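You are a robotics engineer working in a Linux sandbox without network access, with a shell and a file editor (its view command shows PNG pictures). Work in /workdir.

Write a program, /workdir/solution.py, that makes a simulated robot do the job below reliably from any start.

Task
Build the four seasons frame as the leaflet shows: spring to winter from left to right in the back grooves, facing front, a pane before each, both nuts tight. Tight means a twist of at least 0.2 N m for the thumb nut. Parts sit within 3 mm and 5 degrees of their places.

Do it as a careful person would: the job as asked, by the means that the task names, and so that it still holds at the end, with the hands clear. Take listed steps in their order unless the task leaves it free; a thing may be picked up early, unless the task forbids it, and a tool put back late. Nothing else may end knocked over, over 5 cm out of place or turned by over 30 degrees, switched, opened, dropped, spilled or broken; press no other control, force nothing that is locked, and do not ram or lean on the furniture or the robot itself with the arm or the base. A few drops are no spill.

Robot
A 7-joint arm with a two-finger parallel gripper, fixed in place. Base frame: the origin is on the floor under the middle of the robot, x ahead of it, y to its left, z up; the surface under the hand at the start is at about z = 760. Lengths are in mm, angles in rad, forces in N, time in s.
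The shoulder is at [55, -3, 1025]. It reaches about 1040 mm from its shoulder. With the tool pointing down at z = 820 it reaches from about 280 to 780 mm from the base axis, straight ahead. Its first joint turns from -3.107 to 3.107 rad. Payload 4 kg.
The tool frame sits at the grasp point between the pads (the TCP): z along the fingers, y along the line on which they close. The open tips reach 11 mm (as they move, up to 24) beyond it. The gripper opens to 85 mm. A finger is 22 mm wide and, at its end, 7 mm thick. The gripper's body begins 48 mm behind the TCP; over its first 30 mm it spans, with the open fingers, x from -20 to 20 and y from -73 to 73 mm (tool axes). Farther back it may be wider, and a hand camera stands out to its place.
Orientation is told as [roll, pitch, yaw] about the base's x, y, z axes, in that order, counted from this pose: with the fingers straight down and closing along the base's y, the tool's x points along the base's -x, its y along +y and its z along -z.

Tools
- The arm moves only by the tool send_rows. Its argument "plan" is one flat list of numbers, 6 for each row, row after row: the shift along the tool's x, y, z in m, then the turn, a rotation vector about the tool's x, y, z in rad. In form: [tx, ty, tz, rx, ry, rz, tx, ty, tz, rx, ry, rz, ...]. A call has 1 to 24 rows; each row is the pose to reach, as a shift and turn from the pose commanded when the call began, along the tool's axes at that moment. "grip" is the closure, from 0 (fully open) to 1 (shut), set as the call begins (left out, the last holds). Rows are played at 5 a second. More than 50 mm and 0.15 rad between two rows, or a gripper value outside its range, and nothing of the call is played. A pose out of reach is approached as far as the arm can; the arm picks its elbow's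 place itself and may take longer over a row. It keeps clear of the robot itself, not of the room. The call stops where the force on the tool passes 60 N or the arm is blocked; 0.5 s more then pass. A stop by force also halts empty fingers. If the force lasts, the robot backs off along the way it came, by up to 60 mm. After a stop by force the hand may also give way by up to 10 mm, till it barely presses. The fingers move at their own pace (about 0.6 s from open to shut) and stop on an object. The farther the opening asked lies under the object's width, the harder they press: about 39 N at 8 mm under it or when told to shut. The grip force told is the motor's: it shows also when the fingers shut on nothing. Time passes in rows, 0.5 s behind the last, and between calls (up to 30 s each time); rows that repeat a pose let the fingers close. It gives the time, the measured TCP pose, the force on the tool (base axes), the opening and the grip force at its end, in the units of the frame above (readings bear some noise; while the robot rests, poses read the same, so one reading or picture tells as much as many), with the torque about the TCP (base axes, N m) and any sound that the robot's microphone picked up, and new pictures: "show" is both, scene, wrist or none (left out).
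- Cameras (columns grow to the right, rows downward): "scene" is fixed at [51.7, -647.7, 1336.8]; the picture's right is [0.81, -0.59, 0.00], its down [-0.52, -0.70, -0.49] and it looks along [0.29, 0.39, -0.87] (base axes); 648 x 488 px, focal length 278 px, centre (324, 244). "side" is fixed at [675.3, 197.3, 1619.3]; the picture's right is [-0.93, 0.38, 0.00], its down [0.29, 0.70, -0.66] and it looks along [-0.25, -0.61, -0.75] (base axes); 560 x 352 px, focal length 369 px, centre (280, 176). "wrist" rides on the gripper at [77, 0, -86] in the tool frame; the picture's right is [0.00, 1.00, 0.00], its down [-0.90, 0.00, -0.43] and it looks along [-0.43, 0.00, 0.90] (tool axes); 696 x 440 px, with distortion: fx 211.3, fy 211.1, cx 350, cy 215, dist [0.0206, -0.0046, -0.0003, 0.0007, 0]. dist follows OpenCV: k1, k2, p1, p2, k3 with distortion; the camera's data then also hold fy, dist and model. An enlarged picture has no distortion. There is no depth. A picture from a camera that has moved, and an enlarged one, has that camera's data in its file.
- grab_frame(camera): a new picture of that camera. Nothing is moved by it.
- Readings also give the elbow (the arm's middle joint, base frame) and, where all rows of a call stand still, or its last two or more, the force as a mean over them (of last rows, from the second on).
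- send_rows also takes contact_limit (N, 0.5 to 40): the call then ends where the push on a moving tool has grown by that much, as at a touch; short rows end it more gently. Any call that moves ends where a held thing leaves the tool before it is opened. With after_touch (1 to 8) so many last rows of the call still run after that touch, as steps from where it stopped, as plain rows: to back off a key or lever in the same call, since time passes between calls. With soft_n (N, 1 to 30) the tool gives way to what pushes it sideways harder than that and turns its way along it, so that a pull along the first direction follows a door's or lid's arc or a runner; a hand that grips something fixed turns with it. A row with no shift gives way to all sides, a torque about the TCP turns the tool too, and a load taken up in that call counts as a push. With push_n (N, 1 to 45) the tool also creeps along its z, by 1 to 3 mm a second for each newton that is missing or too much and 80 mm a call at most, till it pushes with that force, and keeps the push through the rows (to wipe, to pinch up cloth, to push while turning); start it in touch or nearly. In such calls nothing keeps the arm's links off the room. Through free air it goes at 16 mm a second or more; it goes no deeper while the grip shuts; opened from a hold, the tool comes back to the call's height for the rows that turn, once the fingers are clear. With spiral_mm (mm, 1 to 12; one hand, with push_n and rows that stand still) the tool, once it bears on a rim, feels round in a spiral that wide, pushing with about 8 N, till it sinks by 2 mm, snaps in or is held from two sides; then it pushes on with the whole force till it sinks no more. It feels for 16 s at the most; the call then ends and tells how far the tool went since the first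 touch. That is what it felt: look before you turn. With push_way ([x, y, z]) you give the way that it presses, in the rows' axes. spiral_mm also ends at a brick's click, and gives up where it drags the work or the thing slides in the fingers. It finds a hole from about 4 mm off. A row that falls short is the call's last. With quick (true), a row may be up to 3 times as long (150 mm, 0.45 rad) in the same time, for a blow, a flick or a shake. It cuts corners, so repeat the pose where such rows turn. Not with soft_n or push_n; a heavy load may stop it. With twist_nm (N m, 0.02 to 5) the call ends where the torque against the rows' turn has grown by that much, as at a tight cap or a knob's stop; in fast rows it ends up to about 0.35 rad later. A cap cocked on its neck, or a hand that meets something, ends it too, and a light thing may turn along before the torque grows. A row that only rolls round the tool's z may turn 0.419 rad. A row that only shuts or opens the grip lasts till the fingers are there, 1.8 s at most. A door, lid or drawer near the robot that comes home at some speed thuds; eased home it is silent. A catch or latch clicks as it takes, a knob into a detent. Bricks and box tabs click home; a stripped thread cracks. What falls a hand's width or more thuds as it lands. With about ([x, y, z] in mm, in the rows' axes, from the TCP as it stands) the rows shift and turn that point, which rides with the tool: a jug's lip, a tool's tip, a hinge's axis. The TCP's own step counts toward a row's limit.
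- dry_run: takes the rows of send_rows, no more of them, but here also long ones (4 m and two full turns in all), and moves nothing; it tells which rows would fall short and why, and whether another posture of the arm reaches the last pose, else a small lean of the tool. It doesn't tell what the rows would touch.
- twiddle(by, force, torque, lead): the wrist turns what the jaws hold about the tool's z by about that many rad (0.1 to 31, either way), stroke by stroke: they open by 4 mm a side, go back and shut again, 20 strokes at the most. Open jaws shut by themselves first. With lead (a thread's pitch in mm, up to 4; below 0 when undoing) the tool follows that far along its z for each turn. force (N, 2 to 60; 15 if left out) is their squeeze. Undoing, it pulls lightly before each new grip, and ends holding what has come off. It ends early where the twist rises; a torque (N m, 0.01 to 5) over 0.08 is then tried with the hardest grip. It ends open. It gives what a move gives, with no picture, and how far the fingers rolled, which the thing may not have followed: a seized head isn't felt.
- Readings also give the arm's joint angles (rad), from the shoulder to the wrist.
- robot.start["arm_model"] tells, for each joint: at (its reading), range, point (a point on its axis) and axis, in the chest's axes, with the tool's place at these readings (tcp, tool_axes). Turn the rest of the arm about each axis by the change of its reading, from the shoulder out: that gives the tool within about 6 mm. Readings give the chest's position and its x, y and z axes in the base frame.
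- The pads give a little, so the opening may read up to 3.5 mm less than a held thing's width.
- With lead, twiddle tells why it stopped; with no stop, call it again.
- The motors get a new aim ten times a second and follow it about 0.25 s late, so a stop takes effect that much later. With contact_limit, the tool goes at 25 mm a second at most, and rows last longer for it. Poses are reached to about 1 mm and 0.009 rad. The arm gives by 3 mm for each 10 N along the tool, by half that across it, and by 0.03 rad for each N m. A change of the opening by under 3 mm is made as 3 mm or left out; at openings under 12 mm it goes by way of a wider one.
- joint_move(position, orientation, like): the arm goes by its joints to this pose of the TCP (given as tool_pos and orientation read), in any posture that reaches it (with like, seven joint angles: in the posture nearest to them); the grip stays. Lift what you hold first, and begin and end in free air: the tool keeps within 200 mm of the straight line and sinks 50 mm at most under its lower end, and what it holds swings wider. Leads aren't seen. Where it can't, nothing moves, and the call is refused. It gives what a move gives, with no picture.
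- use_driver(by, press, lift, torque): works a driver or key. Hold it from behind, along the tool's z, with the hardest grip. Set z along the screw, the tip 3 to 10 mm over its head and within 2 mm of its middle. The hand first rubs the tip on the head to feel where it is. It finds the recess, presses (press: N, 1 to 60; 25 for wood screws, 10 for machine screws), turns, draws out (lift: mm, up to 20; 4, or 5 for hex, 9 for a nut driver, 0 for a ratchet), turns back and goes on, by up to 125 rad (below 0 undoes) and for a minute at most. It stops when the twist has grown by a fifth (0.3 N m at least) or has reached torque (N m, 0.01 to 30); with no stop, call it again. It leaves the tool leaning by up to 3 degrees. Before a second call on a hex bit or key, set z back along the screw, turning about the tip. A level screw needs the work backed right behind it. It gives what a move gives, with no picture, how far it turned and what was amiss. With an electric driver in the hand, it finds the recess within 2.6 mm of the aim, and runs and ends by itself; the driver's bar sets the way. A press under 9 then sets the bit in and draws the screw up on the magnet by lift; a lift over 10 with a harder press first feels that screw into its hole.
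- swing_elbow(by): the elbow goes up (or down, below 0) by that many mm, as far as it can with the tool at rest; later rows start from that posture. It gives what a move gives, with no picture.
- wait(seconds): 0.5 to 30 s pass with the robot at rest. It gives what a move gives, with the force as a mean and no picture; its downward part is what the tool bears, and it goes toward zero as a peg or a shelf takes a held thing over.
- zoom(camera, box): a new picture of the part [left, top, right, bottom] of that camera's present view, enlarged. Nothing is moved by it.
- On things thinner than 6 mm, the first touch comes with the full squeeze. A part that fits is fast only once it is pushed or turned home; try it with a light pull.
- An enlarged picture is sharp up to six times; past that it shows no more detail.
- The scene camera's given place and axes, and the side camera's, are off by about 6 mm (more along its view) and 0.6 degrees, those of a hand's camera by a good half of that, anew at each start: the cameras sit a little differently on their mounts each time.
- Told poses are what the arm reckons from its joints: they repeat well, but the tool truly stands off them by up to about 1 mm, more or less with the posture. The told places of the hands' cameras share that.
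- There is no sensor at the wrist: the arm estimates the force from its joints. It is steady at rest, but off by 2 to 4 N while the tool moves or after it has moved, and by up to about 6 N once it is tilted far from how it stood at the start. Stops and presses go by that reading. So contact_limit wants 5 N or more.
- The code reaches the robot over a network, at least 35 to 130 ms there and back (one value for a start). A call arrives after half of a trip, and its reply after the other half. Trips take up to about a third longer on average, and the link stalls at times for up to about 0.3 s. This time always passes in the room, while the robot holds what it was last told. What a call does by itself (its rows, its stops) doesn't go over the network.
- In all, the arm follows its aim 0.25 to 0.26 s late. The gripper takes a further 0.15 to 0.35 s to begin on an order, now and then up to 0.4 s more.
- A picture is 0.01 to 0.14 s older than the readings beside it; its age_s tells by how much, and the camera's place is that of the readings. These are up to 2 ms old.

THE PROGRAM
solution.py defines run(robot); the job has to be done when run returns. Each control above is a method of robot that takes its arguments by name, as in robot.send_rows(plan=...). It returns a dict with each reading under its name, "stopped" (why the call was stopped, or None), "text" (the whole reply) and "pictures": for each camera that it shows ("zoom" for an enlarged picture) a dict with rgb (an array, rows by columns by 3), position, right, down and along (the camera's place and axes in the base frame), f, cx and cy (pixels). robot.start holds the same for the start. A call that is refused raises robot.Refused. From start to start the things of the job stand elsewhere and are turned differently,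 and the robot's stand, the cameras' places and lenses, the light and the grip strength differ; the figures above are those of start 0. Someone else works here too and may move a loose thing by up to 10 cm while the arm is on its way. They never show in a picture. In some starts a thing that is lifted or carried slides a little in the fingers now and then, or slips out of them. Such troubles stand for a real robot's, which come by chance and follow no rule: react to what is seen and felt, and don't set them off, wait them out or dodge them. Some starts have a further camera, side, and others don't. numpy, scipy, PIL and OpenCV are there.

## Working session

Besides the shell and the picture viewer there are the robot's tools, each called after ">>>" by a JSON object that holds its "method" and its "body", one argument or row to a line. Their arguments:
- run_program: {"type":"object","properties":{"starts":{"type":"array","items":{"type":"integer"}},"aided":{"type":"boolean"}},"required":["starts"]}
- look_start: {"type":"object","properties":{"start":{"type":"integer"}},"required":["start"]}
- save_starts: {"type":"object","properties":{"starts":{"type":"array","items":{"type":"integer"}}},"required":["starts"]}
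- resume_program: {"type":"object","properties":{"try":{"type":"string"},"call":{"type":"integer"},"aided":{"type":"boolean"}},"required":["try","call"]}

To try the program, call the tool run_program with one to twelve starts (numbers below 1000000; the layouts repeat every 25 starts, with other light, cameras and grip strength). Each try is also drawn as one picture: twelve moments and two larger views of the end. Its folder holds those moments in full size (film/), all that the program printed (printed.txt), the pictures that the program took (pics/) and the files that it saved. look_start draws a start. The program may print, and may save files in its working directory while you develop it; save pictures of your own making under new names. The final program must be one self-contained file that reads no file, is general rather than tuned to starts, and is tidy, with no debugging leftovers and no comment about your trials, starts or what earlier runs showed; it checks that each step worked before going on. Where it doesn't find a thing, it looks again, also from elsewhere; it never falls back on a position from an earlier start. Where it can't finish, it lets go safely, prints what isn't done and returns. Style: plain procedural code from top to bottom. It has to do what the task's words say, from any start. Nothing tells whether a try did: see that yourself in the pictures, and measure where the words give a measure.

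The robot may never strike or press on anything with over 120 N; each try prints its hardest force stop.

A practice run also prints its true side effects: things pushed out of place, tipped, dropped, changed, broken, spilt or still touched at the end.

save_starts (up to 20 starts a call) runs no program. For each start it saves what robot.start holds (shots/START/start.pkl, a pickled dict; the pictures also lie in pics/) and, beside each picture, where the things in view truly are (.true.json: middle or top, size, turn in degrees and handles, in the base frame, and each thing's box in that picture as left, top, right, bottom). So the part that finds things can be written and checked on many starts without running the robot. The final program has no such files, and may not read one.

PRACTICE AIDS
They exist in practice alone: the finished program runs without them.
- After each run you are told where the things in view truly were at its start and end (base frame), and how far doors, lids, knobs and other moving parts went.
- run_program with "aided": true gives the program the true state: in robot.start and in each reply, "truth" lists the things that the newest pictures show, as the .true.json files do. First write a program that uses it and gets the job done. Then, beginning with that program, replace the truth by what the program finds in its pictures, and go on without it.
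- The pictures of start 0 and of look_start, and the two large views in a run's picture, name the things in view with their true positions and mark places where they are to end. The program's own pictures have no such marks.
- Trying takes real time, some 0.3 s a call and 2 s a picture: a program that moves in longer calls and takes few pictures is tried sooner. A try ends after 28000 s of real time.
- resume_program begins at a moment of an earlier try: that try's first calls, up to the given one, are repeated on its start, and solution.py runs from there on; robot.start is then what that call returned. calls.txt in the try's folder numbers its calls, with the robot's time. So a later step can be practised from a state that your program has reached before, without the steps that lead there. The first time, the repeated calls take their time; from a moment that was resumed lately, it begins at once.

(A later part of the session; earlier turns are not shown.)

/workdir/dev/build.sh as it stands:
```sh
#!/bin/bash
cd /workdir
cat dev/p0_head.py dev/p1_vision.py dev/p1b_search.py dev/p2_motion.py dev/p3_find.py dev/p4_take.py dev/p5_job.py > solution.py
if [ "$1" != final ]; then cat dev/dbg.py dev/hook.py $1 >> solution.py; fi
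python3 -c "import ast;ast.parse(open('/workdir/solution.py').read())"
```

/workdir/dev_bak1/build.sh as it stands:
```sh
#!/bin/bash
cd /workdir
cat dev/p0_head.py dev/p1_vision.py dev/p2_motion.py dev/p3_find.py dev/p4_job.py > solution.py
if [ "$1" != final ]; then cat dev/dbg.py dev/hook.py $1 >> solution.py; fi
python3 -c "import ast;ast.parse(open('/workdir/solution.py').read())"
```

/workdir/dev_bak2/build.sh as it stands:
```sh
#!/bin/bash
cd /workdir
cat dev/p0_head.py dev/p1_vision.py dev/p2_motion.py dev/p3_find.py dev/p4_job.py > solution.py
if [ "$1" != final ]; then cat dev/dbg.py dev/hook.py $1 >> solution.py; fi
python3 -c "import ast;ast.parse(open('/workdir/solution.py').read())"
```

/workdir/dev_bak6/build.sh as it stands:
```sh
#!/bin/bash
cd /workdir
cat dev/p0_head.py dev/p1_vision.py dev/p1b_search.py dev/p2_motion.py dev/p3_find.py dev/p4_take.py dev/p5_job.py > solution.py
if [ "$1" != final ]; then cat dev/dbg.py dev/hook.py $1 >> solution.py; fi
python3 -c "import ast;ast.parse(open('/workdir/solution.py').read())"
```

```bash
cd /workdir; cat dev/p1b_search.py; cat dev/x_nd.py
```

```text
# ---------------------------------------------------------------- searching pictures for a part in any pose

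def line_maps(view, lines, width):
    """For each of twelve directions, a map of how near each pixel is to a line that runs that way."""
    canvas = np.full((12, *view["rgb"].shape[:2]), 255, np.uint8)
    for start, end in lines:
        turn = np.arctan2(*(end - start)[::-1]) * 12 / np.pi
        for index in range(int(np.ceil(turn - 0.8)), int(np.floor(turn + 0.8)) + 1):
            cv2.line(canvas[index % 12], *(tuple(np.rint(p).astype(int).tolist()) for p in (start, end)), 0)
    maps = np.exp(-0.5 * (np.array([cv2.distanceTransform(c, cv2.DIST_L2, 3) for c in canvas]).clip(0, 50) / width) ** 2)
    maps[:, [0, -1]] = maps[:, :, [0, -1]] = 0
    return maps


def on_lines(maps, lines):
    """The share of each line, given by its end pixels, that the maps show."""
    along = lines[..., 1, :] - lines[..., 0, :]
    index = np.rint(np.arctan2(along[..., 1], along[..., 0]) * 12 / np.pi).astype(int) % 12
    pixels = lines[..., :1, :] + np.linspace(0.06, 0.94, 8)[:, None] * along[..., None, :]
    pixels = np.clip(np.rint(pixels).astype(int), 0, np.array(maps.shape[:0:-1]) - 1)
    return maps[index[..., None], pixels[..., 1], pixels[..., 0]].mean(-1)


def strange_lines(view, boxes):
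    """The straight edges in a view that none of the known boxes accounts for."""
    lines = []
    for channel, gain in zip(view["features"].transpose(2, 0, 1), (110, 250, 250)):
        grey = np.clip(128 + gain * (channel - np.median(channel)), 0, 255).astype(np.uint8)
        found = cv2.createLineSegmentDetector().detect(grey)[0]
        lines += [] if found is None else list(found.reshape(-1, 2, 2))
    lines = np.array([line for line in lines if np.linalg.norm(line[1] - line[0]) > 10]).reshape(-1, 2, 2)
    edges = np.concatenate([apply(frame, box_edges(*limits.ravel())) for frame, limits in boxes])
    steps = np.linspace(edges[:, 0], edges[:, 1], 7, axis=1)
    pieces = np.stack([steps[:, :-1], steps[:, 1:]], axis=2).reshape(-1, 2, 3)
    known = project(view, pieces[in_sight(view, pieces.mean(1), boxes, -100)])
    return lines[on_lines(line_maps(view, known, 2.0), lines) < 0.7]


def sight_rays(view, pixels):
    return np.concatenate([(pixels - view["centre"]) / view["f"], np.ones_like(pixels[..., :1])], -1) @ view["frame"][:3, :3].T


def lines_in_space(views, lines, maps):
    """The clearest straight edges above the table that several views agree on."""
    found = []
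    for first, second in permutations(range(len(views)), 2):
        eye, other_eye = views[first]["frame"][:3, 3], views[second]["frame"][:3, 3]
        rays = sight_rays(views[first], lines[first])
        normals = np.cross(*sight_rays(views[second], lines[second]).transpose(1, 0, 2))
        depth = (normals @ (other_eye - eye)) / (rays @ normals.T + 1e-12)
        ends = (eye + depth[..., None] * rays[:, :, None]).transpose(0, 2, 1, 3).reshape(-1, 2, 3)
        length = np.linalg.norm(ends[:, 1] - ends[:, 0], axis=1)
        found.append(ends[(np.abs(ends[..., 2] - TABLE_Z - 105).max(1) < 113) & (length > 22) & (length < RAIL_LENGTH)])
    ends = np.concatenate(found)
    shown = np.mean([on_lines(m, project(v, ends)) for v, m in zip(views, maps)], axis=0)
    ends = ends[np.argsort(-shown ** 3 * np.minimum(np.linalg.norm(ends[:, 1] - ends[:, 0], axis=1), 80))[:1500]]
    chosen = []
    for line in ends:
        if len(chosen) < 50 and not any(min(np.abs(line - c).max(), np.abs(line[::-1] - c).max()) < 5 for c in chosen):
            chosen.append(line)
    return chosen


def boxes_along(line, half):
    """Poses of a box with these half sizes that have one of its long edges on the line."""
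    length = np.linalg.norm(line[1] - line[0])
    way = (line[1] - line[0]) / length
    first = Rotation.align_vectors([way], [(0, 0, 1)])[0].as_matrix()
    turns = first @ rot(np.outer(np.radians(np.arange(0, 360, 5)), (0, 0, 1)))
    frames = []
    for axis in np.flatnonzero((half > 20) & (2 * half > length - 6)):
        order = np.roll([0, 1, 2], 2 - axis)
        spare = max(half[axis] - length / 2, 0) + 2
        for slide, side in product(np.linspace(-spare, spare, 2 + int(spare / 2)), (-1, 1)):
            batch = np.tile(np.eye(4), (len(turns), 1, 1))
            batch[:, :3, order] = turns
            batch[:, :3, 3] = line.mean(0) + turns @ (half[order[0]], side * half[order[1]], slide)
            frames.append(batch)
    return np.concatenate(frames) if frames else np.zeros((0, 4, 4))


def search_views(views, part, boxes, width):
    """Likely poses of a part that may lie or lean anywhere among the known boxes, the likeliest first.

    width tells by how many pixels its edges may miss the lines in the pictures.
    """
    lines = [strange_lines(view, boxes) for view in views]
    maps = [line_maps(view, found, width) for view, found in zip(views, lines)]
    limits = part["bulk"]
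    half = np.ptp(limits, axis=1) / 2
    edges = np.array(box_edges(*np.outer(half, (-1, 1)).ravel()))
    weights = np.linalg.norm(edges[:, 1] - edges[:, 0], axis=1).clip(0, 80)
    edges, weights = edges[weights > 9], weights[weights > 9]
    grid = bulk_points(part) - limits.mean(1)
    guesses = []
    for line in lines_in_space(views, lines, maps):
        frames = boxes_along(line, half)
        ends = carried(frames, edges.reshape(-1, 3)).reshape(len(frames), len(edges), 2, 3)
        score = sum(on_lines(m, project(v, ends)) @ weights for v, m in zip(views, maps)) / weights.sum() / len(views)
        best = np.argsort(-score)[:12]
        gaps = box_gaps(carried(frames[best], grid), boxes).min(1)
        guesses += list(zip(score[best] - 0.03 * np.maximum(np.abs(gaps) - 3, 0), frames[best]))
    chosen = []
    for score, frame in sorted(guesses, key=lambda g: -g[0]):
        points = apply(frame, edges[:, 0])
        if len(chosen) < 14 and score > 0.3 and all(cdist(points, other).min(1).max() > 7 for _, other in chosen):
            chosen.append((frame @ pose(-limits.mean(1)), points))
    return [frame for frame, _ in chosen]


def twiddle(job, angle, torque, **options):
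    set_opening(job, 40)
def screw_down(job, part, stopped):
    glide(job, [raised(job["aim"], 50)], grip=closure(44))
    return True


# practice only: opens the fingers once on the way with some parts, to exercise the recovery
_travel = travel; _D = {}
def travel(job, goal, **options):
    if job['held'] is not None:
        if not _D:
            rng = _D['rng'] = np.random.default_rng(int(abs(job['correction'][0, 3]) * 1e6) % 100000)
            _D['which'] = [k for k, p in enumerate([.3] * 3 + [.6] * 8 + [.7, .6, .6]) if rng.random() < p]
        index = [p is job['part'] for p in job['parts']].index(True)
        if index in _D['which'] and not job['part'].get('dropped'):
            job['part']['dropped'] = True
            a, b = clear_above(job, job['aim']), clear_above(job, goal)
            share = float(np.clip(_D['rng'].uniform(-0.1, 1.2), 0, 1))
            glide(job, [a, shifted(a, difference(a, b) * share)])
            print('! drop', index, job['part']['name'], '%.1f' % share)
            set_opening(job, job['width'] + 14); set_opening(job, 0)
    return _travel(job, goal, **options)
_fit_part = fit_part
def fit_part(job, part):
    part['n'] = part.get('n', 0) + 1
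    if part['n'] > 14 or job['reply']['time'] > 2000: raise SystemExit('gave up on a ' + part['name'])
    return _fit_part(job, part)
def build(job):
    try:
        for part in job["parts"]:
            if part["state"] != "built":
                install(job, part)
    except SystemExit as e:
        raise Setback(str(e))
```

```bash
cd /workdir; bash dev/build.sh dev/noscrew.py
```

```text
(no output)
```

>>> {"method": "run_program", "body": {
  "starts": [308,309,310,109,312,313,314,315,316,317,318,319],
  "aided": true
}}

```text
start 308: the program ran to its end; ended at 551 s after 373 calls; force stops 0; side effects: none; picture: runs/029_start308/film.png
truly, at the start (base frame, mm): frame post middle [199.0, -544.0, 821.0], turned -139.0 degrees; frame post middle [245.0, -595.0, 821.0], turned -139.0 degrees; frame post middle [290.0, -646.0, 821.0], turned -139.0 degrees; spring picture middle [550.0, -255.0, 811.0], turned -130.0 degrees; clear pane middle [510.0, -97.0, 811.0], turned -130.0 degrees; summer picture middle [448.0, -171.0, 811.0], turned -130.0 degrees; clear pane middle [560.0, -139.0, 811.0], turned -130.0 degrees; autumn picture middle [600.0, -297.0, 811.0], turned -130.0 degrees; clear pane middle [611.0, -181.0, 811.0], turned -130.0 degrees; winter picture middle [499.0, -213.0, 811.0], turned -130.0 degrees; clear pane middle [662.0, -224.0, 811.0], turned -130.0 degrees; top rail middle [137.0, -640.0, 781.0], turned -49.0 degrees; thumb nut middle [159.0, -476.0, 774.0], turned -139.0 degrees; thumb nut middle [113.0, -517.0, 774.0], turned -139.0 degrees; frame post board middle [178.0, -603.0, 772.0], turned -139.0 degrees; frame base middle [364.0, -400.0, 824.0], turned -135.0 degrees
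truly, at the end (base frame, mm): frame post middle [409.0, -355.0, 817.0], turned -136.0 degrees; frame post middle [364.0, -400.0, 817.0], turned -135.0 degrees; frame post middle [319.0, -444.0, 817.0], turned -135.0 degrees; spring picture middle [435.0, -336.0, 823.0], turned -135.0 degrees; clear pane middle [293.0, -463.0, 823.0], turned -135.0 degrees; summer picture middle [391.0, -380.0, 823.0], turned -135.0 degrees; clear pane middle [338.0, -419.0, 823.0], turned -135.0 degrees; autumn picture middle [346.0, -426.0, 823.0], turned -135.0 degrees; clear pane middle [384.0, -373.0, 823.0], turned -134.0 degrees; winter picture middle [300.0, -470.0, 823.0], turned -135.0 degrees; clear pane middle [429.0, -328.0, 823.0], turned -133.0 degrees; top rail middle [364.0, -399.0, 873.0], turned -135.0 degrees; thumb nut middle [455.0, -308.0, 890.0], turned -171.0 degrees; thumb nut middle [273.0, -491.0, 890.0], turned 151.0 degrees; frame base middle [364.0, -400.0, 824.0], turned -135.0 degrees; frame post board middle [178.0, -603.0, 772.0], turned -139.0 degrees
The frame is built and both nuts are tight.

start 309: the program ran to its end; ended at 669 s after 427 calls; force stops 0; side effects: none; picture: runs/029_start309/film.png
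truly, at the start (base frame, mm): frame post middle [176.0, -522.0, 821.0], turned -125.0 degrees; frame post middle [232.0, -561.0, 821.0], turned -125.0 degrees; frame post middle [287.0, -600.0, 821.0], turned -125.0 degrees; spring picture middle [584.0, -220.0, 811.0], turned -129.0 degrees; clear pane middle [541.0, -63.0, 811.0], turned -129.0 degrees; summer picture middle [481.0, -138.0, 811.0], turned -129.0 degrees; clear pane middle [592.0, -104.0, 811.0], turned -129.0 degrees; autumn picture middle [636.0, -261.0, 811.0], turned -129.0 degrees; clear pane middle [644.0, -145.0, 811.0], turned -129.0 degrees; winter picture middle [532.0, -179.0, 811.0], turned -129.0 degrees; clear pane middle [696.0, -186.0, 811.0], turned -129.0 degrees; top rail middle [137.0, -629.0, 781.0], turned -35.0 degrees; thumb nut middle [121.0, -465.0, 774.0], turned -125.0 degrees; thumb nut middle [85.0, -516.0, 774.0], turned -125.0 degrees; frame base middle [400.0, -364.0, 824.0], turned -135.0 degrees; frame post board middle [169.0, -584.0, 772.0], turned -125.0 degrees
truly, at the end (base frame, mm): frame post middle [445.0, -320.0, 817.0], turned -136.0 degrees; frame post middle [400.0, -365.0, 817.0], turned -135.0 degrees; frame post middle [355.0, -409.0, 817.0], turned -135.0 degrees; spring picture middle [471.0, -302.0, 823.0], turned -135.0 degrees; clear pane middle [329.0, -428.0, 823.0], turned -136.0 degrees; summer picture middle [427.0, -346.0, 823.0], turned -135.0 degrees; clear pane middle [375.0, -383.0, 823.0], turned -135.0 degrees; autumn picture middle [381.0, -391.0, 823.0], turned -136.0 degrees; clear pane middle [419.0, -340.0, 823.0], turned -136.0 degrees; winter picture middle [336.0, -436.0, 823.0], turned -136.0 degrees; clear pane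 middle [464.0, -294.0, 823.0], turned -134.0 degrees; top rail middle [401.0, -365.0, 873.0], turned -135.0 degrees; thumb nut middle [492.0, -274.0, 890.0], turned -57.0 degrees; thumb nut middle [309.0, -455.0, 890.0], turned -177.0 degrees; frame base middle [400.0, -365.0, 824.0], turned -135.0 degrees; frame post board middle [169.0, -585.0, 772.0], turned -125.0 degrees
The frame is built and both nuts are tight.

start 310: the program ran to its end; ended at 536 s after 367 calls; force stops 0; side effects: none; picture: runs/029_start310/film.png
truly, at the start (base frame, mm): frame post middle [248.0, -561.0, 821.0], turned -126.0 degrees; frame post middle [303.0, -600.0, 821.0], turned -126.0 degrees; frame post middle [358.0, -640.0, 821.0], turned -126.0 degrees; spring picture middle [622.0, -242.0, 811.0], turned -137.0 degrees; clear pane middle [601.0, -80.0, 811.0], turned -137.0 degrees; summer picture middle [532.0, -146.0, 811.0], turned -137.0 degrees; clear pane middle [647.0, -128.0, 811.0], turned -137.0 degrees; autumn picture middle [668.0, -290.0, 811.0], turned -137.0 degrees; clear pane middle [692.0, -176.0, 811.0], turned -137.0 degrees; winter picture middle [577.0, -194.0, 811.0], turned -137.0 degrees; clear pane middle [737.0, -224.0, 811.0], turned -137.0 degrees; top rail middle [208.0, -668.0, 781.0], turned -36.0 degrees; thumb nut middle [176.0, -496.0, 774.0], turned -54.0 degrees; thumb nut middle [130.0, -529.0, 774.0], turned 129.0 degrees; frame base middle [435.0, -400.0, 824.0], turned -135.0 degrees; frame post board middle [240.0, -623.0, 772.0], turned -126.0 degrees
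truly, at the end (base frame, mm): frame post middle [480.0, -355.0, 817.0], turned -136.0 degrees; frame post middle [435.0, -400.0, 817.0], turned -135.0 degrees; frame post middle [390.0, -445.0, 817.0], turned -135.0 degrees; spring picture middle [506.0, -336.0, 823.0], turned -135.0 degrees; clear pane middle [364.0, -464.0, 823.0], turned -135.0 degrees; summer picture middle [461.0, -381.0, 823.0], turned -135.0 degrees; clear pane middle [410.0, -418.0, 823.0], turned -136.0 degrees; autumn picture middle [416.0, -425.0, 823.0], turned -135.0 degrees; clear pane middle [454.0, -374.0, 823.0], turned -135.0 degrees; winter picture middle [371.0, -471.0, 823.0], turned -135.0 degrees; clear pane middle [499.0, -329.0, 823.0], turned -135.0 degrees; top rail middle [434.0, -400.0, 873.0], turned -135.0 degrees; thumb nut middle [526.0, -309.0, 890.0], turned -118.0 degrees; thumb nut middle [344.0, -491.0, 890.0], turned 70.0 degrees; frame base middle [435.0, -400.0, 824.0], turned -135.0 degrees; frame post board middle [240.0, -623.0, 772.0], turned -126.0 degrees
The frame is built and both nuts are tight.

start 109: the program ran to its end; ended at 664 s after 429 calls; force stops 0; side effects: none; picture: runs/029_start109/film.png
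truly, at the start (base frame, mm): frame post middle [176.0, -522.0, 821.0], turned -125.0 degrees; frame post middle [232.0, -561.0, 821.0], turned -125.0 degrees; frame post middle [287.0, -601.0, 821.0], turned -125.0 degrees; spring picture middle [584.0, -220.0, 811.0], turned -129.0 degrees; clear pane middle [541.0, -63.0, 811.0], turned -129.0 degrees; summer picture middle [481.0, -138.0, 811.0], turned -129.0 degrees; clear pane middle [592.0, -104.0, 811.0], turned -129.0 degrees; autumn picture middle [636.0, -261.0, 811.0], turned -129.0 degrees; clear pane middle [644.0, -145.0, 811.0], turned -129.0 degrees; winter picture middle [532.0, -179.0, 811.0], turned -129.0 degrees; clear pane middle [696.0, -186.0, 811.0], turned -129.0 degrees; top rail middle [137.0, -630.0, 781.0], turned -35.0 degrees; thumb nut middle [121.0, -465.0, 774.0], turned -125.0 degrees; thumb nut middle [85.0, -516.0, 774.0], turned -125.0 degrees; picture board middle [589.0, -163.0, 772.0], turned -129.0 degrees; frame base middle [399.0, -364.0, 824.0], turned -135.0 degrees
truly, at the end (base frame, mm): frame post middle [444.0, -319.0, 817.0], turned 44.0 degrees; frame post middle [400.0, -365.0, 817.0], turned -134.0 degrees; frame post middle [355.0, -409.0, 817.0], turned -135.0 degrees; spring picture middle [470.0, -301.0, 823.0], turned -136.0 degrees; clear pane middle [329.0, -428.0, 823.0], turned -135.0 degrees; summer picture middle [425.0, -345.0, 823.0], turned -135.0 degrees; clear pane middle [374.0, -384.0, 823.0], turned -135.0 degrees; autumn picture middle [381.0, -391.0, 823.0], turned -135.0 degrees; clear pane middle [419.0, -339.0, 823.0], turned -135.0 degrees; winter picture middle [335.0, -436.0, 823.0], turned -135.0 degrees; clear pane middle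 [463.0, -294.0, 823.0], turned -135.0 degrees; top rail middle [400.0, -365.0, 873.0], turned -135.0 degrees; thumb nut middle [491.0, -273.0, 890.0], turned 176.0 degrees; thumb nut middle [308.0, -455.0, 890.0], turned -179.0 degrees; frame base middle [400.0, -364.0, 824.0], turned -135.0 degrees; frame post board middle [169.0, -585.0, 772.0], turned -125.0 degrees
The frame is built and both nuts are tight.

start 312: the program ran to its end; ended at 582 s after 397 calls; force stops 0; side effects: none; picture: runs/029_start312/film.png
truly, at the start (base frame, mm): frame post middle [255.0, -630.0, 821.0], turned -139.0 degrees; frame post middle [300.0, -681.0, 821.0], turned -139.0 degrees; frame post middle [345.0, -732.0, 821.0], turned -139.0 degrees; spring picture middle [602.0, -319.0, 811.0], turned -141.0 degrees; clear pane middle [593.0, -156.0, 811.0], turned -141.0 degrees; summer picture middle [519.0, -216.0, 811.0], turned -141.0 degrees; clear pane middle [635.0, -207.0, 811.0], turned -141.0 degrees; autumn picture middle [644.0, -370.0, 811.0], turned -141.0 degrees; clear pane middle [677.0, -258.0, 811.0], turned -141.0 degrees; winter picture middle [560.0, -268.0, 811.0], turned -141.0 degrees; clear pane middle [718.0, -309.0, 811.0], turned -141.0 degrees; top rail middle [192.0, -725.0, 781.0], turned -49.0 degrees; thumb nut middle [250.0, -529.0, 766.0], turned 140.0 degrees; thumb nut middle [211.0, -605.0, 774.0], turned 28.0 degrees; frame post board middle [234.0, -689.0, 772.0], turned -139.0 degrees; frame base middle [435.0, -470.0, 824.0], turned -135.0 degrees
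truly, at the end (base frame, mm): frame post middle [479.0, -425.0, 817.0], turned -136.0 degrees; frame post middle [435.0, -470.0, 817.0], turned -135.0 degrees; frame post middle [390.0, -515.0, 817.0], turned -134.0 degrees; spring picture middle [505.0, -406.0, 823.0], turned -135.0 degrees; clear pane middle [364.0, -534.0, 823.0], turned -134.0 degrees; summer picture middle [461.0, -451.0, 823.0], turned -135.0 degrees; clear pane middle [409.0, -489.0, 823.0], turned -135.0 degrees; autumn picture middle [416.0, -496.0, 823.0], turned -135.0 degrees; clear pane middle [454.0, -443.0, 823.0], turned -135.0 degrees; winter picture middle [371.0, -541.0, 823.0], turned -135.0 degrees; clear pane middle [498.0, -399.0, 823.0], turned -135.0 degrees; top rail middle [436.0, -470.0, 873.0], turned -135.0 degrees; thumb nut middle [525.0, -379.0, 890.0], turned 140.0 degrees; thumb nut middle [344.0, -561.0, 890.0], turned -33.0 degrees; frame base middle [435.0, -470.0, 824.0], turned -135.0 degrees; frame post board middle [234.0, -689.0, 772.0], turned -139.0 degrees
The frame is built and both nuts are tight.

start 313: the program ran to its end; ended at 549 s after 378 calls; force stops 0; side effects: none; picture: runs/029_start313/film.png
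truly, at the start (base frame, mm): frame post middle [255.0, -639.0, 821.0], turned -127.0 degrees; frame post middle [310.0, -680.0, 821.0], turned -127.0 degrees; frame post middle [364.0, -721.0, 821.0], turned -127.0 degrees; spring picture middle [611.0, -327.0, 811.0], turned -137.0 degrees; clear pane middle [592.0, -165.0, 811.0], turned -137.0 degrees; summer picture middle [521.0, -231.0, 811.0], turned -137.0 degrees; clear pane middle [637.0, -214.0, 811.0], turned -137.0 degrees; autumn picture middle [656.0, -376.0, 811.0], turned -137.0 degrees; clear pane middle [681.0, -262.0, 811.0], turned -137.0 degrees; winter picture middle [566.0, -279.0, 811.0], turned -137.0 degrees; clear pane middle [726.0, -310.0, 811.0], turned -137.0 degrees; top rail middle [213.0, -744.0, 781.0], turned -37.0 degrees; thumb nut middle [202.0, -580.0, 774.0], turned -127.0 degrees; thumb nut middle [183.0, -619.0, 774.0], turned 32.0 degrees
truly, at the end (base frame, mm): frame post middle [480.0, -425.0, 817.0], turned -136.0 degrees; frame post middle [435.0, -470.0, 817.0], turned -135.0 degrees; frame post middle [390.0, -515.0, 817.0], turned -135.0 degrees; spring picture middle [505.0, -406.0, 823.0], turned -135.0 degrees; clear pane middle [364.0, -534.0, 823.0], turned -135.0 degrees; summer picture middle [461.0, -451.0, 823.0], turned -135.0 degrees; clear pane middle [409.0, -488.0, 823.0], turned -136.0 degrees; autumn picture middle [416.0, -496.0, 823.0], turned -135.0 degrees; clear pane middle [454.0, -444.0, 823.0], turned -135.0 degrees; winter picture middle [371.0, -541.0, 823.0], turned -135.0 degrees; clear pane middle [499.0, -400.0, 823.0], turned -134.0 degrees; top rail middle [436.0, -470.0, 873.0], turned -135.0 degrees; thumb nut middle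 [526.0, -379.0, 890.0], turned -152.0 degrees; thumb nut middle [344.0, -561.0, 890.0], turned -27.0 degrees; frame base middle [435.0, -470.0, 824.0], turned -135.0 degrees; frame post board middle [246.0, -701.0, 772.0], turned -127.0 degrees
The frame is built and both nuts are tight.

start 314: the program ran to its end; ended at 571 s after 379 calls; force stops 0; side effects: none; picture: runs/029_start314/film.png
truly, at the start (base frame, mm): frame post middle [144.0, -636.0, 821.0], turned -121.0 degrees; frame post middle [202.0, -671.0, 821.0], turned -121.0 degrees; frame post middle [261.0, -706.0, 821.0], turned -121.0 degrees; spring picture middle [524.0, -322.0, 811.0], turned -137.0 degrees; clear pane middle [504.0, -160.0, 811.0], turned -137.0 degrees; summer picture middle [434.0, -225.0, 811.0], turned -137.0 degrees; clear pane middle [549.0, -208.0, 811.0], turned -137.0 degrees; autumn picture middle [569.0, -370.0, 811.0], turned -137.0 degrees; clear pane middle [594.0, -256.0, 811.0], turned -137.0 degrees; winter picture middle [479.0, -273.0, 811.0], turned -137.0 degrees; clear pane middle [639.0, -304.0, 811.0], turned -137.0 degrees; top rail middle [113.0, -746.0, 781.0], turned -31.0 degrees; thumb nut middle [85.0, -583.0, 774.0], turned -121.0 degrees; thumb nut middle [53.0, -636.0, 774.0], turned -121.0 degrees
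truly, at the end (base frame, mm): frame post middle [409.0, -426.0, 817.0], turned -136.0 degrees; frame post middle [364.0, -471.0, 817.0], turned -135.0 degrees; frame post middle [319.0, -515.0, 817.0], turned -135.0 degrees; spring picture middle [435.0, -406.0, 823.0], turned -135.0 degrees; clear pane middle [293.0, -534.0, 823.0], turned -136.0 degrees; summer picture middle [391.0, -451.0, 823.0], turned -135.0 degrees; clear pane middle [339.0, -489.0, 823.0], turned -135.0 degrees; autumn picture middle [345.0, -497.0, 823.0], turned -135.0 degrees; clear pane middle [383.0, -445.0, 823.0], turned -135.0 degrees; winter picture middle [300.0, -541.0, 823.0], turned -136.0 degrees; clear pane middle [428.0, -400.0, 823.0], turned -135.0 degrees; top rail middle [364.0, -469.0, 873.0], turned -135.0 degrees; thumb nut middle [273.0, -561.0, 890.0], turned -173.0 degrees; thumb nut middle [455.0, -379.0, 890.0], turned -171.0 degrees; frame base middle [364.0, -470.0, 824.0], turned -135.0 degrees; frame post board middle [141.0, -698.0, 772.0], turned -121.0 degrees
The frame is built and both nuts are tight.

start 315: the program ran to its end; ended at 657 s after 422 calls; force stops 0; side effects: none; picture: runs/029_start315/film.png
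truly, at the start (base frame, mm): frame post middle [247.0, -553.0, 821.0], turned -140.0 degrees; frame post middle [291.0, -605.0, 821.0], turned -140.0 degrees; frame post middle [334.0, -658.0, 821.0], turned -140.0 degrees; spring picture middle [617.0, -264.0, 811.0], turned -137.0 degrees; clear pane middle [599.0, -102.0, 811.0], turned -137.0 degrees; summer picture middle [528.0, -166.0, 811.0], turned -137.0 degrees; clear pane middle [643.0, -150.0, 811.0], turned -137.0 degrees; autumn picture middle [662.0, -312.0, 811.0], turned -137.0 degrees; clear pane middle [688.0, -199.0, 811.0], turned -137.0 degrees; winter picture middle [573.0, -215.0, 811.0], turned -137.0 degrees; clear pane middle [733.0, -247.0, 811.0], turned -137.0 degrees; top rail middle [182.0, -646.0, 781.0], turned -50.0 degrees; thumb nut middle [219.0, -461.0, 774.0], turned 67.0 degrees; thumb nut middle [161.0, -523.0, 774.0], turned -140.0 degrees; picture board middle [631.0, -208.0, 772.0], turned -137.0 degrees; frame base middle [435.0, -400.0, 824.0], turned -135.0 degrees
truly, at the end (base frame, mm): frame post middle [480.0, -355.0, 817.0], turned -135.0 degrees; frame post middle [435.0, -400.0, 817.0], turned -134.0 degrees; frame post middle [390.0, -445.0, 817.0], turned -135.0 degrees; spring picture middle [506.0, -336.0, 823.0], turned -135.0 degrees; clear pane middle [364.0, -464.0, 823.0], turned -135.0 degrees; summer picture middle [461.0, -381.0, 823.0], turned -135.0 degrees; clear pane middle [409.0, -419.0, 823.0], turned -135.0 degrees; autumn picture middle [417.0, -426.0, 823.0], turned -135.0 degrees; clear pane middle [454.0, -375.0, 823.0], turned -135.0 degrees; winter picture middle [371.0, -471.0, 823.0], turned -135.0 degrees; clear pane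 middle [499.0, -330.0, 823.0], turned -135.0 degrees; top rail middle [435.0, -400.0, 873.0], turned -135.0 degrees; thumb nut middle [526.0, -309.0, 890.0], turned -3.0 degrees; thumb nut middle [344.0, -491.0, 890.0], turned -172.0 degrees; frame base middle [435.0, -400.0, 824.0], turned -135.0 degrees; frame post board middle [224.0, -611.0, 772.0], turned -140.0 degrees
The frame is built and both nuts are tight.

start 316: the program ran to its end; ended at 555 s after 358 calls; force stops 0; side effects: none; picture: runs/029_start316/film.png
truly, at the start (base frame, mm): frame post middle [259.0, -542.0, 821.0], turned -136.0 degrees; frame post middle [307.0, -591.0, 821.0], turned -136.0 degrees; frame post middle [355.0, -639.0, 821.0], turned -136.0 degrees; spring picture middle [619.0, -253.0, 811.0], turned -134.0 degrees; clear pane middle [591.0, -92.0, 811.0], turned -134.0 degrees; summer picture middle [524.0, -161.0, 811.0], turned -134.0 degrees; clear pane middle [639.0, -138.0, 811.0], turned -134.0 degrees; autumn picture middle [667.0, -299.0, 811.0], turned -134.0 degrees; clear pane middle [686.0, -184.0, 811.0], turned -134.0 degrees; winter picture middle [572.0, -207.0, 811.0], turned -134.0 degrees; clear pane middle [733.0, -230.0, 811.0], turned -134.0 degrees; top rail middle [202.0, -640.0, 781.0], turned -46.0 degrees; thumb nut middle [223.0, -493.0, 774.0], turned -99.0 degrees; thumb nut middle [171.0, -519.0, 774.0], turned -136.0 degrees; frame post board middle [241.0, -602.0, 772.0], turned -136.0 degrees; frame base middle [435.0, -400.0, 824.0], turned -135.0 degrees
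truly, at the end (base frame, mm): frame post middle [479.0, -354.0, 817.0], turned -135.0 degrees; frame post middle [435.0, -399.0, 817.0], turned -134.0 degrees; frame post middle [390.0, -444.0, 817.0], turned -135.0 degrees; spring picture middle [505.0, -336.0, 823.0], turned -135.0 degrees; clear pane middle [364.0, -463.0, 823.0], turned -134.0 degrees; summer picture middle [461.0, -381.0, 823.0], turned -135.0 degrees; clear pane middle [409.0, -418.0, 823.0], turned -135.0 degrees; autumn picture middle [417.0, -425.0, 823.0], turned -135.0 degrees; clear pane middle [453.0, -373.0, 823.0], turned -135.0 degrees; winter picture middle [371.0, -470.0, 823.0], turned -135.0 degrees; clear pane middle [498.0, -328.0, 823.0], turned -135.0 degrees; top rail middle [434.0, -399.0, 873.0], turned -135.0 degrees; thumb nut middle [525.0, -308.0, 890.0], turned -170.0 degrees; thumb nut middle [344.0, -491.0, 890.0], turned 160.0 degrees; frame base middle [435.0, -399.0, 824.0], turned -135.0 degrees; frame post board middle [241.0, -602.0, 772.0], turned -136.0 degrees
The frame is built and both nuts are tight.

start 317: the program ran to its end; ended at 844 s after 554 calls; force stops 0; side effects: none; picture: runs/029_start317/film.png
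truly, at the start (base frame, mm): frame post middle [243.0, -624.0, 821.0], turned -137.0 degrees; frame post middle [289.0, -674.0, 821.0], turned -137.0 degrees; frame post middle [335.0, -724.0, 821.0], turned -137.0 degrees; spring picture middle [620.0, -342.0, 811.0], turned -134.0 degrees; clear pane middle [593.0, -181.0, 811.0], turned -134.0 degrees; summer picture middle [525.0, -250.0, 811.0], turned -134.0 degrees; clear pane middle [640.0, -227.0, 811.0], turned -134.0 degrees; autumn picture middle [667.0, -388.0, 811.0], turned -134.0 degrees; clear pane middle [687.0, -274.0, 811.0], turned -134.0 degrees; winter picture middle [573.0, -296.0, 811.0], turned -134.0 degrees; clear pane middle [734.0, -320.0, 811.0], turned -134.0 degrees; top rail middle [182.0, -721.0, 781.0], turned -47.0 degrees; thumb nut middle [210.0, -566.0, 774.0], turned -160.0 degrees; thumb nut middle [155.0, -599.0, 774.0], turned -137.0 degrees; frame post board middle [223.0, -684.0, 772.0], turned -137.0 degrees; frame base middle [435.0, -470.0, 824.0], turned -135.0 degrees
truly, at the end (base frame, mm): frame post middle [479.0, -426.0, 817.0], turned -134.0 degrees; frame post middle [435.0, -471.0, 817.0], turned -135.0 degrees; frame post middle [390.0, -515.0, 817.0], turned -135.0 degrees; spring picture middle [506.0, -406.0, 823.0], turned -134.0 degrees; clear pane middle [364.0, -534.0, 823.0], turned -135.0 degrees; summer picture middle [461.0, -451.0, 823.0], turned -135.0 degrees; clear pane middle [409.0, -490.0, 823.0], turned -135.0 degrees; autumn picture middle [416.0, -497.0, 823.0], turned -135.0 degrees; clear pane middle [454.0, -446.0, 823.0], turned -135.0 degrees; winter picture middle [371.0, -541.0, 823.0], turned -134.0 degrees; clear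 pane middle [498.0, -399.0, 823.0], turned -135.0 degrees; top rail middle [435.0, -470.0, 873.0], turned -135.0 degrees; thumb nut middle [526.0, -379.0, 890.0], turned 43.0 degrees; thumb nut middle [344.0, -562.0, 890.0], turned 162.0 degrees; frame base middle [435.0, -470.0, 824.0], turned -135.0 degrees; frame post board middle [223.0, -684.0, 772.0], turned -137.0 degrees
The frame is built and both nuts are tight.

start 318: the program ran to its end; ended at 559 s after 386 calls; force stops 0; side effects: none; picture: runs/029_start318/film.png
truly, at the start (base frame, mm): frame post middle [110.0, -594.0, 821.0], turned -133.0 degrees; frame post middle [160.0, -640.0, 821.0], turned -133.0 degrees; frame post middle [210.0, -686.0, 821.0], turned -133.0 degrees; spring picture middle [513.0, -312.0, 811.0], turned -135.0 degrees; clear pane middle [488.0, -151.0, 811.0], turned -135.0 degrees; summer picture middle [420.0, -218.0, 811.0], turned -135.0 degrees; clear pane middle [535.0, -197.0, 811.0], turned -135.0 degrees; autumn picture middle [560.0, -359.0, 811.0], turned -135.0 degrees; clear pane middle [581.0, -244.0, 811.0], turned -135.0 degrees; winter picture middle [467.0, -265.0, 811.0], turned -135.0 degrees; clear pane middle [628.0, -291.0, 811.0], turned -135.0 degrees; top rail middle [58.0, -695.0, 781.0], turned -43.0 degrees; thumb nut middle [68.0, -507.0, 774.0], turned -31.0 degrees; thumb nut middle [21.0, -575.0, 774.0], turned -133.0 degrees; frame base middle [329.0, -435.0, 824.0], turned -135.0 degrees; frame post board middle [95.0, -655.0, 772.0], turned -133.0 degrees
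truly, at the end (base frame, mm): frame post middle [373.0, -390.0, 817.0], turned -136.0 degrees; frame post middle [329.0, -435.0, 817.0], turned -134.0 degrees; frame post middle [284.0, -480.0, 817.0], turned -135.0 degrees; spring picture middle [399.0, -371.0, 823.0], turned -134.0 degrees; clear pane middle [258.0, -499.0, 823.0], turned -136.0 degrees; summer picture middle [354.0, -415.0, 823.0], turned -135.0 degrees; clear pane middle [302.0, -454.0, 823.0], turned -135.0 degrees; autumn picture middle [310.0, -461.0, 823.0], turned -135.0 degrees; clear pane middle [348.0, -409.0, 823.0], turned -135.0 degrees; winter picture middle [265.0, -506.0, 823.0], turned -135.0 degrees; clear pane middle [392.0, -364.0, 823.0], turned -135.0 degrees; top rail middle [329.0, -435.0, 873.0], turned -135.0 degrees; thumb nut middle [420.0, -344.0, 890.0], turned -84.0 degrees; thumb nut middle [238.0, -526.0, 890.0], turned -179.0 degrees; frame base middle [329.0, -435.0, 824.0], turned -135.0 degrees; frame post board middle [95.0, -655.0, 772.0], turned -133.0 degrees
The frame is built and both nuts are tight.

start 319: the program ran to its end; ended at 556 s after 359 calls; force stops 0; side effects: none; picture: runs/029_start319/film.png
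truly, at the start (base frame, mm): frame post middle [315.0, -580.0, 821.0], turned -124.0 degrees; frame post middle [372.0, -618.0, 821.0], turned -124.0 degrees; frame post middle [428.0, -656.0, 821.0], turned -124.0 degrees; spring picture middle [670.0, -248.0, 811.0], turned -139.0 degrees; clear pane middle [655.0, -86.0, 811.0], turned -139.0 degrees; summer picture middle [583.0, -149.0, 811.0], turned -139.0 degrees; clear pane middle [699.0, -135.0, 811.0], turned -139.0 degrees; autumn picture middle [713.0, -298.0, 811.0], turned -139.0 degrees; clear pane middle [742.0, -185.0, 811.0], turned -139.0 degrees; winter picture middle [626.0, -199.0, 811.0], turned -139.0 degrees; clear pane middle [785.0, -235.0, 811.0], turned -139.0 degrees; top rail middle [279.0, -688.0, 781.0], turned -34.0 degrees; thumb nut middle [266.0, -429.0, 766.0], turned 68.0 degrees; thumb nut middle [224.0, -576.0, 774.0], turned -124.0 degrees; frame base middle [506.0, -400.0, 824.0], turned -135.0 degrees; picture board middle [685.0, -193.0, 772.0], turned -139.0 degrees
truly, at the end (base frame, mm): frame post middle [550.0, -354.0, 817.0], turned -135.0 degrees; frame post middle [505.0, -399.0, 817.0], turned -135.0 degrees; frame post middle [461.0, -444.0, 817.0], turned -134.0 degrees; spring picture middle [576.0, -334.0, 823.0], turned -135.0 degrees; autumn picture middle [487.0, -425.0, 823.0], turned -135.0 degrees; clear pane middle [524.0, -372.0, 823.0], turned -135.0 degrees; winter picture middle [441.0, -470.0, 823.0], turned -134.0 degrees; clear pane middle [570.0, -329.0, 823.0], turned -135.0 degrees; top rail middle [506.0, -398.0, 873.0], turned -135.0 degrees; thumb nut middle [415.0, -490.0, 890.0], turned -9.0 degrees; thumb nut middle [596.0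, -308.0, 890.0], turned 169.0 degrees; frame base middle [506.0, -399.0, 824.0], turned -135.0 degrees; frame post board middle [310.0, -643.0, 772.0], turned -124.0 degrees; sugar bowl lid middle [785.0, -672.0, 836.0], turned 45.0 degrees
The frame is built and both nuts are tight.
```

```bash
cd /workdir; for d in runs/029_*; do echo "== $d"; grep -E "Setback|# rail|sight_studs" $d/log.txt | cut -c1-150; grep -A12 "# rail" $d/log.txt | grep -E "home|seated" | cut -c1-150; done
```

```text
== runs/029_start109
Setback: a post slipped out of the fingers [26]
  fit196 sight_studs q=0.47 n=36 [ 399.4 -364.3  779.6] yaw -135.1 lean 0.0 d [-0.2  0.  -0.4  0.   0.  -0.1]
  # rail 0.8754602331870774 ('top rail', array([-0.5, -0. ,  1.9]), -135.0, 0)
  home t=589 [-0.1  0.7 86.   0.1  0.4  0.1] F [-0.7, -1.5, 1.8] w 27.9
  fit198 looks_seated q=0.85 n=61 [ 399.9 -365.1  866.9] yaw -134.9 lean 0.2 d [ 0.1  0.9 -1.1  0.   0.2  0.2]
  # seated [ 0.129  0.901 -1.087  0.001  0.003  0.003] ('top rail', array([-0.7,  0.2,  0. ]), -135.0, 0) 
== runs/029_start308
  fit072 sight_studs q=0.48 n=54 [ 365.1 -399.4  779.8] yaw -134.9 lean 0.0 d [-0.1  0.3 -0.2  0.   0.   0.2]
  # rail 0.86717780878713 ('top rail', array([ 0.8, -0.8,  0.4]), -135.0, 0)
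Setback: a thumb nut is no longer where it was [327]
  home t=462 [ 0.  -0.2 87.5 -0.1  0.4  0. ] F [-2.0, 0.7, 4.5] w 27.9
  fit074 looks_seated q=0.73 n=62 [ 364.8 -398.7  867.7] yaw -134.7 lean 0.1 d [-0.3 -0.7 -0.3  0.   0.1  0.1]
  # seated [-0.259 -0.655 -0.336  0.001  0.001  0.003] ('top rail', array([ 0.5, -1.1,  0. ]), -135.0, 0) 
== runs/029_start309
  fit072 sight_studs q=0.57 n=59 [ 400.2 -365.1  780. ] yaw -135.2 lean 0.0 d [ 0.1 -0.3 -0.   0.   0.  -0. ]
  # rail 0.9267228828230609 ('top rail', array([-1.2, -0.6,  1.6]), -135.0, 0)
Setback: a nut slipped out of the fingers [348]
  home t=463 [-0.3  0.1 86.7  0.   0.2 -0.1] F [-1.3, -0.6, 4.1] w 27.9
  fit074 looks_seated q=0.83 n=61 [ 400.7 -365.2  867.7] yaw -135.2 lean 0.2 d [-0.2  0.5 -0.3  0.   0.2 -0.1]
  # seated [-0.222  0.48  -0.286  0.     0.004 -0.001] ('top rail', array([-0.6,  0.5,  0. ]), -135.0, 0) 
== runs/029_start310
  fit072 sight_studs q=0.61 n=61 [ 434.8 -399.8  779.7] yaw -135.1 lean 0.0 d [-0.2  0.  -0.3  0.   0.   0.1]
  # rail 0.8751065917479854 ('top rail', array([ 0.2, -0.2,  0.3]), -135.0, 0)
  home t=448 [ 0.1  0.3 87.3  0.1  0.2  0.2] F [-1.5, 1.5, 4.6] w 28.1
  fit074 looks_seated q=0.95 n=58 [ 434.7 -399.7  866.8] yaw -134.9 lean 0.1 d [ 0.  -0.2 -1.2 -0.  -0.1  0.2]
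  # seated [ 0.014 -0.151 -1.158 -0.    -0.003  0.003] ('top rail', array([0. , 0.3, 0. ]), -135.0, 0) 
== runs/029_start312
  fit116 sight_studs q=0.62 n=31 [ 434.7 -470.5  779.6] yaw -135.0 lean 0.0 d [ 0.1  0.5 -0.4  0.   0.   0.2]
  # rail 0.8437642853348284 ('top rail', array([-1.1,  0.5,  2.1]), -135.0, 0)
Setback: a thumb nut is no longer where it was [334]
  home t=471 [-0.1  1.  85.7  0.1  0.3 -0.1] F [-1.2, 0.0, 6.1] w 28.1
  fit118 looks_seated q=0.81 n=59 [ 435.6 -470.6  866.6] yaw -135.2 lean 0.3 d [-0.6  0.7 -1.4  0.1  0.3 -0.1]
  # seated [-0.617  0.671 -1.448  0.001  0.006 -0.003] ('top rail', array([-1.3,  0.5,  0. ]), -135.0, 0) 
== runs/029_start313
  fit072 sight_studs q=0.50 n=79 [ 435.  -470.1  779.9] yaw -135.1 lean 0.0 d [-0.   0.3 -0.1 -0.   0.   0. ]
  # rail 0.8002972400763273 ('top rail', array([-1. ,  0.4,  2.4]), -135.0, 0)
  home t=474 [ 0.3  0.4 85.6  0.  -0.2  0. ] F [-0.3, -0.2, 3.0] w 28.1
  fit087 looks_seated q=0.92 n=62 [ 435.8 -470.9  867. ] yaw -135.1 lean 0.3 d [-0.   1.1 -1.   0.   0.3 -0. ]
  # seated [-0.006  1.099 -1.027  0.     0.006 -0.   ] ('top rail', array([-0.8,  0.6,  0. ]), -135.0, 0) 
== runs/029_start314
  fit072 sight_studs q=0.48 n=79 [ 363.8 -470.4  780.1] yaw -135.0 lean 0.0 d [-0.1 -0.5  0.1 -0.   0.  -0.1]
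  # rail 0.7149499707017838 ('top rail', array([-1.3, -1.1, -5.9]), -135.0, 0)
  fit087 sight_studs q=0.55 n=73 [ 364.  -470.3  779.9] yaw -134.9 lean 0.0 d [-0.2  0.1 -0.1 -0.   0.   0.1]
  # rail 0.7201020157051583 ('top rail', array([-0.4, -0.2,  3. ]), -134.0, 8)
  fit102 sight_studs q=0.46 n=66 [ 363.5 -469.7  779.8] yaw -134.5 lean 0.0 d [-0.1 -0.8 -0.2  0.   0.   0.4]
  # rail 0.7259640363274635 ('top rail', array([-1.4, -0.4,  2.5]), -135.0, 4)
  home t=471 [  0.1  -0.6 104.5  -0.1  -0.3  -0.4] F [-3.0, -0.8, 6.3] w 28.1
  home t=484 [ 0.2 -1.1 93.4 -0.1  0.7  0.4] F [-1.1, -0.6, 3.0] w 28.1
  home t=497 [-0.2  0.8 85.6  0.1 -0.2 -0.4] F [-0.9, -2.8, 2.1] w 28.1
  fit117 looks_seated q=0.74 n=62 [ 364.4 -470.2  866.7] yaw -134.9 lean 0.1 d [-0.3  1.  -1.3 -0.   0.1 -0.4]
  # seated [-0.269  0.974 -1.25  -0.001  0.001 -0.007] ('top rail', array([-0.2,  0.5,  0. ]), -135.0, 0) 
== runs/029_start315
Setback: a post slipped out of the fingers [28]
  fit128 sight_studs q=0.55 n=60 [ 435.8 -400.4  780.3] yaw -134.9 lean 0.0 d [ 0.1 -0.2  0.3 -0.  -0.  -0.1]
  # rail 0.8282299916108793 ('top rail', array([-0.4, -1.2, -1.5]), -135.0, 3)
Setback: a nut slipped out of the fingers [374]
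  home t=560 [ 0.2  0.  88.2  0.1  0.3  0.1] F [-1.1, 1.0, 5.3] w 28.1
  fit130 looks_seated q=0.81 n=63 [ 435.6 -400.9  868. ] yaw -135.0 lean 0.2 d [ 0.5  0.2 -0.  -0.   0.2 -0.1]
  # seated [ 0.523  0.219 -0.026 -0.     0.003 -0.001] ('top rail', array([ 0.3, -0.8,  0. ]), -135.0, 0) 
== runs/029_start316
  fit072 sight_studs q=0.58 n=48 [ 434.6 -399.5  779.7] yaw -135.0 lean 0.0 d [ 0.3  0.5 -0.3  0.  -0.   0.3]
  # rail 0.794946295289555 ('top rail', array([-0.3, -0.6, -2.5]), -135.0, 0)
  home t=479 [-0.5  0.2 88.6  0.1 -0.  -0.1] F [-1.4, 0.5, 5.1] w 27.9
  fit087 looks_seated q=0.88 n=60 [ 434.1 -398.7  867.1] yaw -135.0 lean 0.2 d [-0.2 -0.9 -0.9  0.   0.2 -0.1]
  # seated [-0.188 -0.932 -0.913  0.001  0.003 -0.001] ('top rail', array([ 0.1, -0.7,  0. ]), -135.0, 0) 
== runs/029_start317
Setback: the arm did not reach its pose [75]
  fit221 sight_studs q=0.43 n=38 [ 434.2 -470.2  779.6] yaw -135.0 lean 0.0 d [-0.2 -0.3 -0.4  0.  -0.  -0.1]
  # rail 0.7634047663648721 ('top rail', array([-0.5,  0.3, -1.6]), -135.0, 0)
Setback: the fingers did not get round a nut [485]
Setback: a nut slipped out of the fingers [501]
  home t=681 [-0.   0.1 88.5  0.1  0.3  0.3] F [-2.1, 0.7, 1.3] w 28.1
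  fit236 looks_seated q=0.89 n=59 [ 434.4 -469.9  866.5] yaw -134.8 lean 0.2 d [-0.4 -0.1 -1.5  0.   0.2  0.2]
  # seated [-0.368 -0.096 -1.467  0.     0.003  0.003] ('top rail', array([-0.7,  0.4,  0. ]), -135.0, 0) 
== runs/029_start318
  fit074 sight_studs q=0.57 n=81 [ 328.2 -434.3  779.9] yaw -135.1 lean 0.0 d [ 0.   0.2 -0.1 -0.   0.   0.1]
  # rail 0.893445211530769 ('top rail', array([0. , 0.1, 1.4]), -135.0, 1)
  home t=473 [-0.2  0.3 86.5 -0.1  0.4  0.1] F [-0.2, -0.1, 3.9] w 28.0
  fit076 looks_seated q=0.86 n=59 [ 328.9 -434.5  866.9] yaw -135.1 lean 0.3 d [-0.3  0.6 -1.1 -0.   0.3  0. ]
  # seated [-0.28   0.613 -1.103 -0.001  0.004  0.   ] ('top rail', array([-0.,  1.,  0.]), -135.0, 0) 
== runs/029_start319
  fit072 sight_studs q=0.53 n=48 [ 505.9 -398.1  779.7] yaw -134.9 lean 0.0 d [ 0.3 -0.3 -0.3  0.   0.   0.4]
  # rail 0.8567308689844381 ('top rail', array([0.6, 0.7, 0.9]), -135.0, 1)
  home t=480 [-0.2 -0.  87.3  0.   0.5 -0.1] F [-1.3, -2.9, 4.5] w 27.9
  fit087 looks_seated q=0.99 n=62 [ 506.  -398.6  867. ] yaw -135.1 lean 0.3 d [ 0.3  0.5 -1.   0.1  0.3 -0.2]
  # seated [ 0.269  0.454 -1.02   0.001  0.005 -0.003] ('top rail', array([0.5, 0.7, 0. ]), -135.0, 0) 
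```

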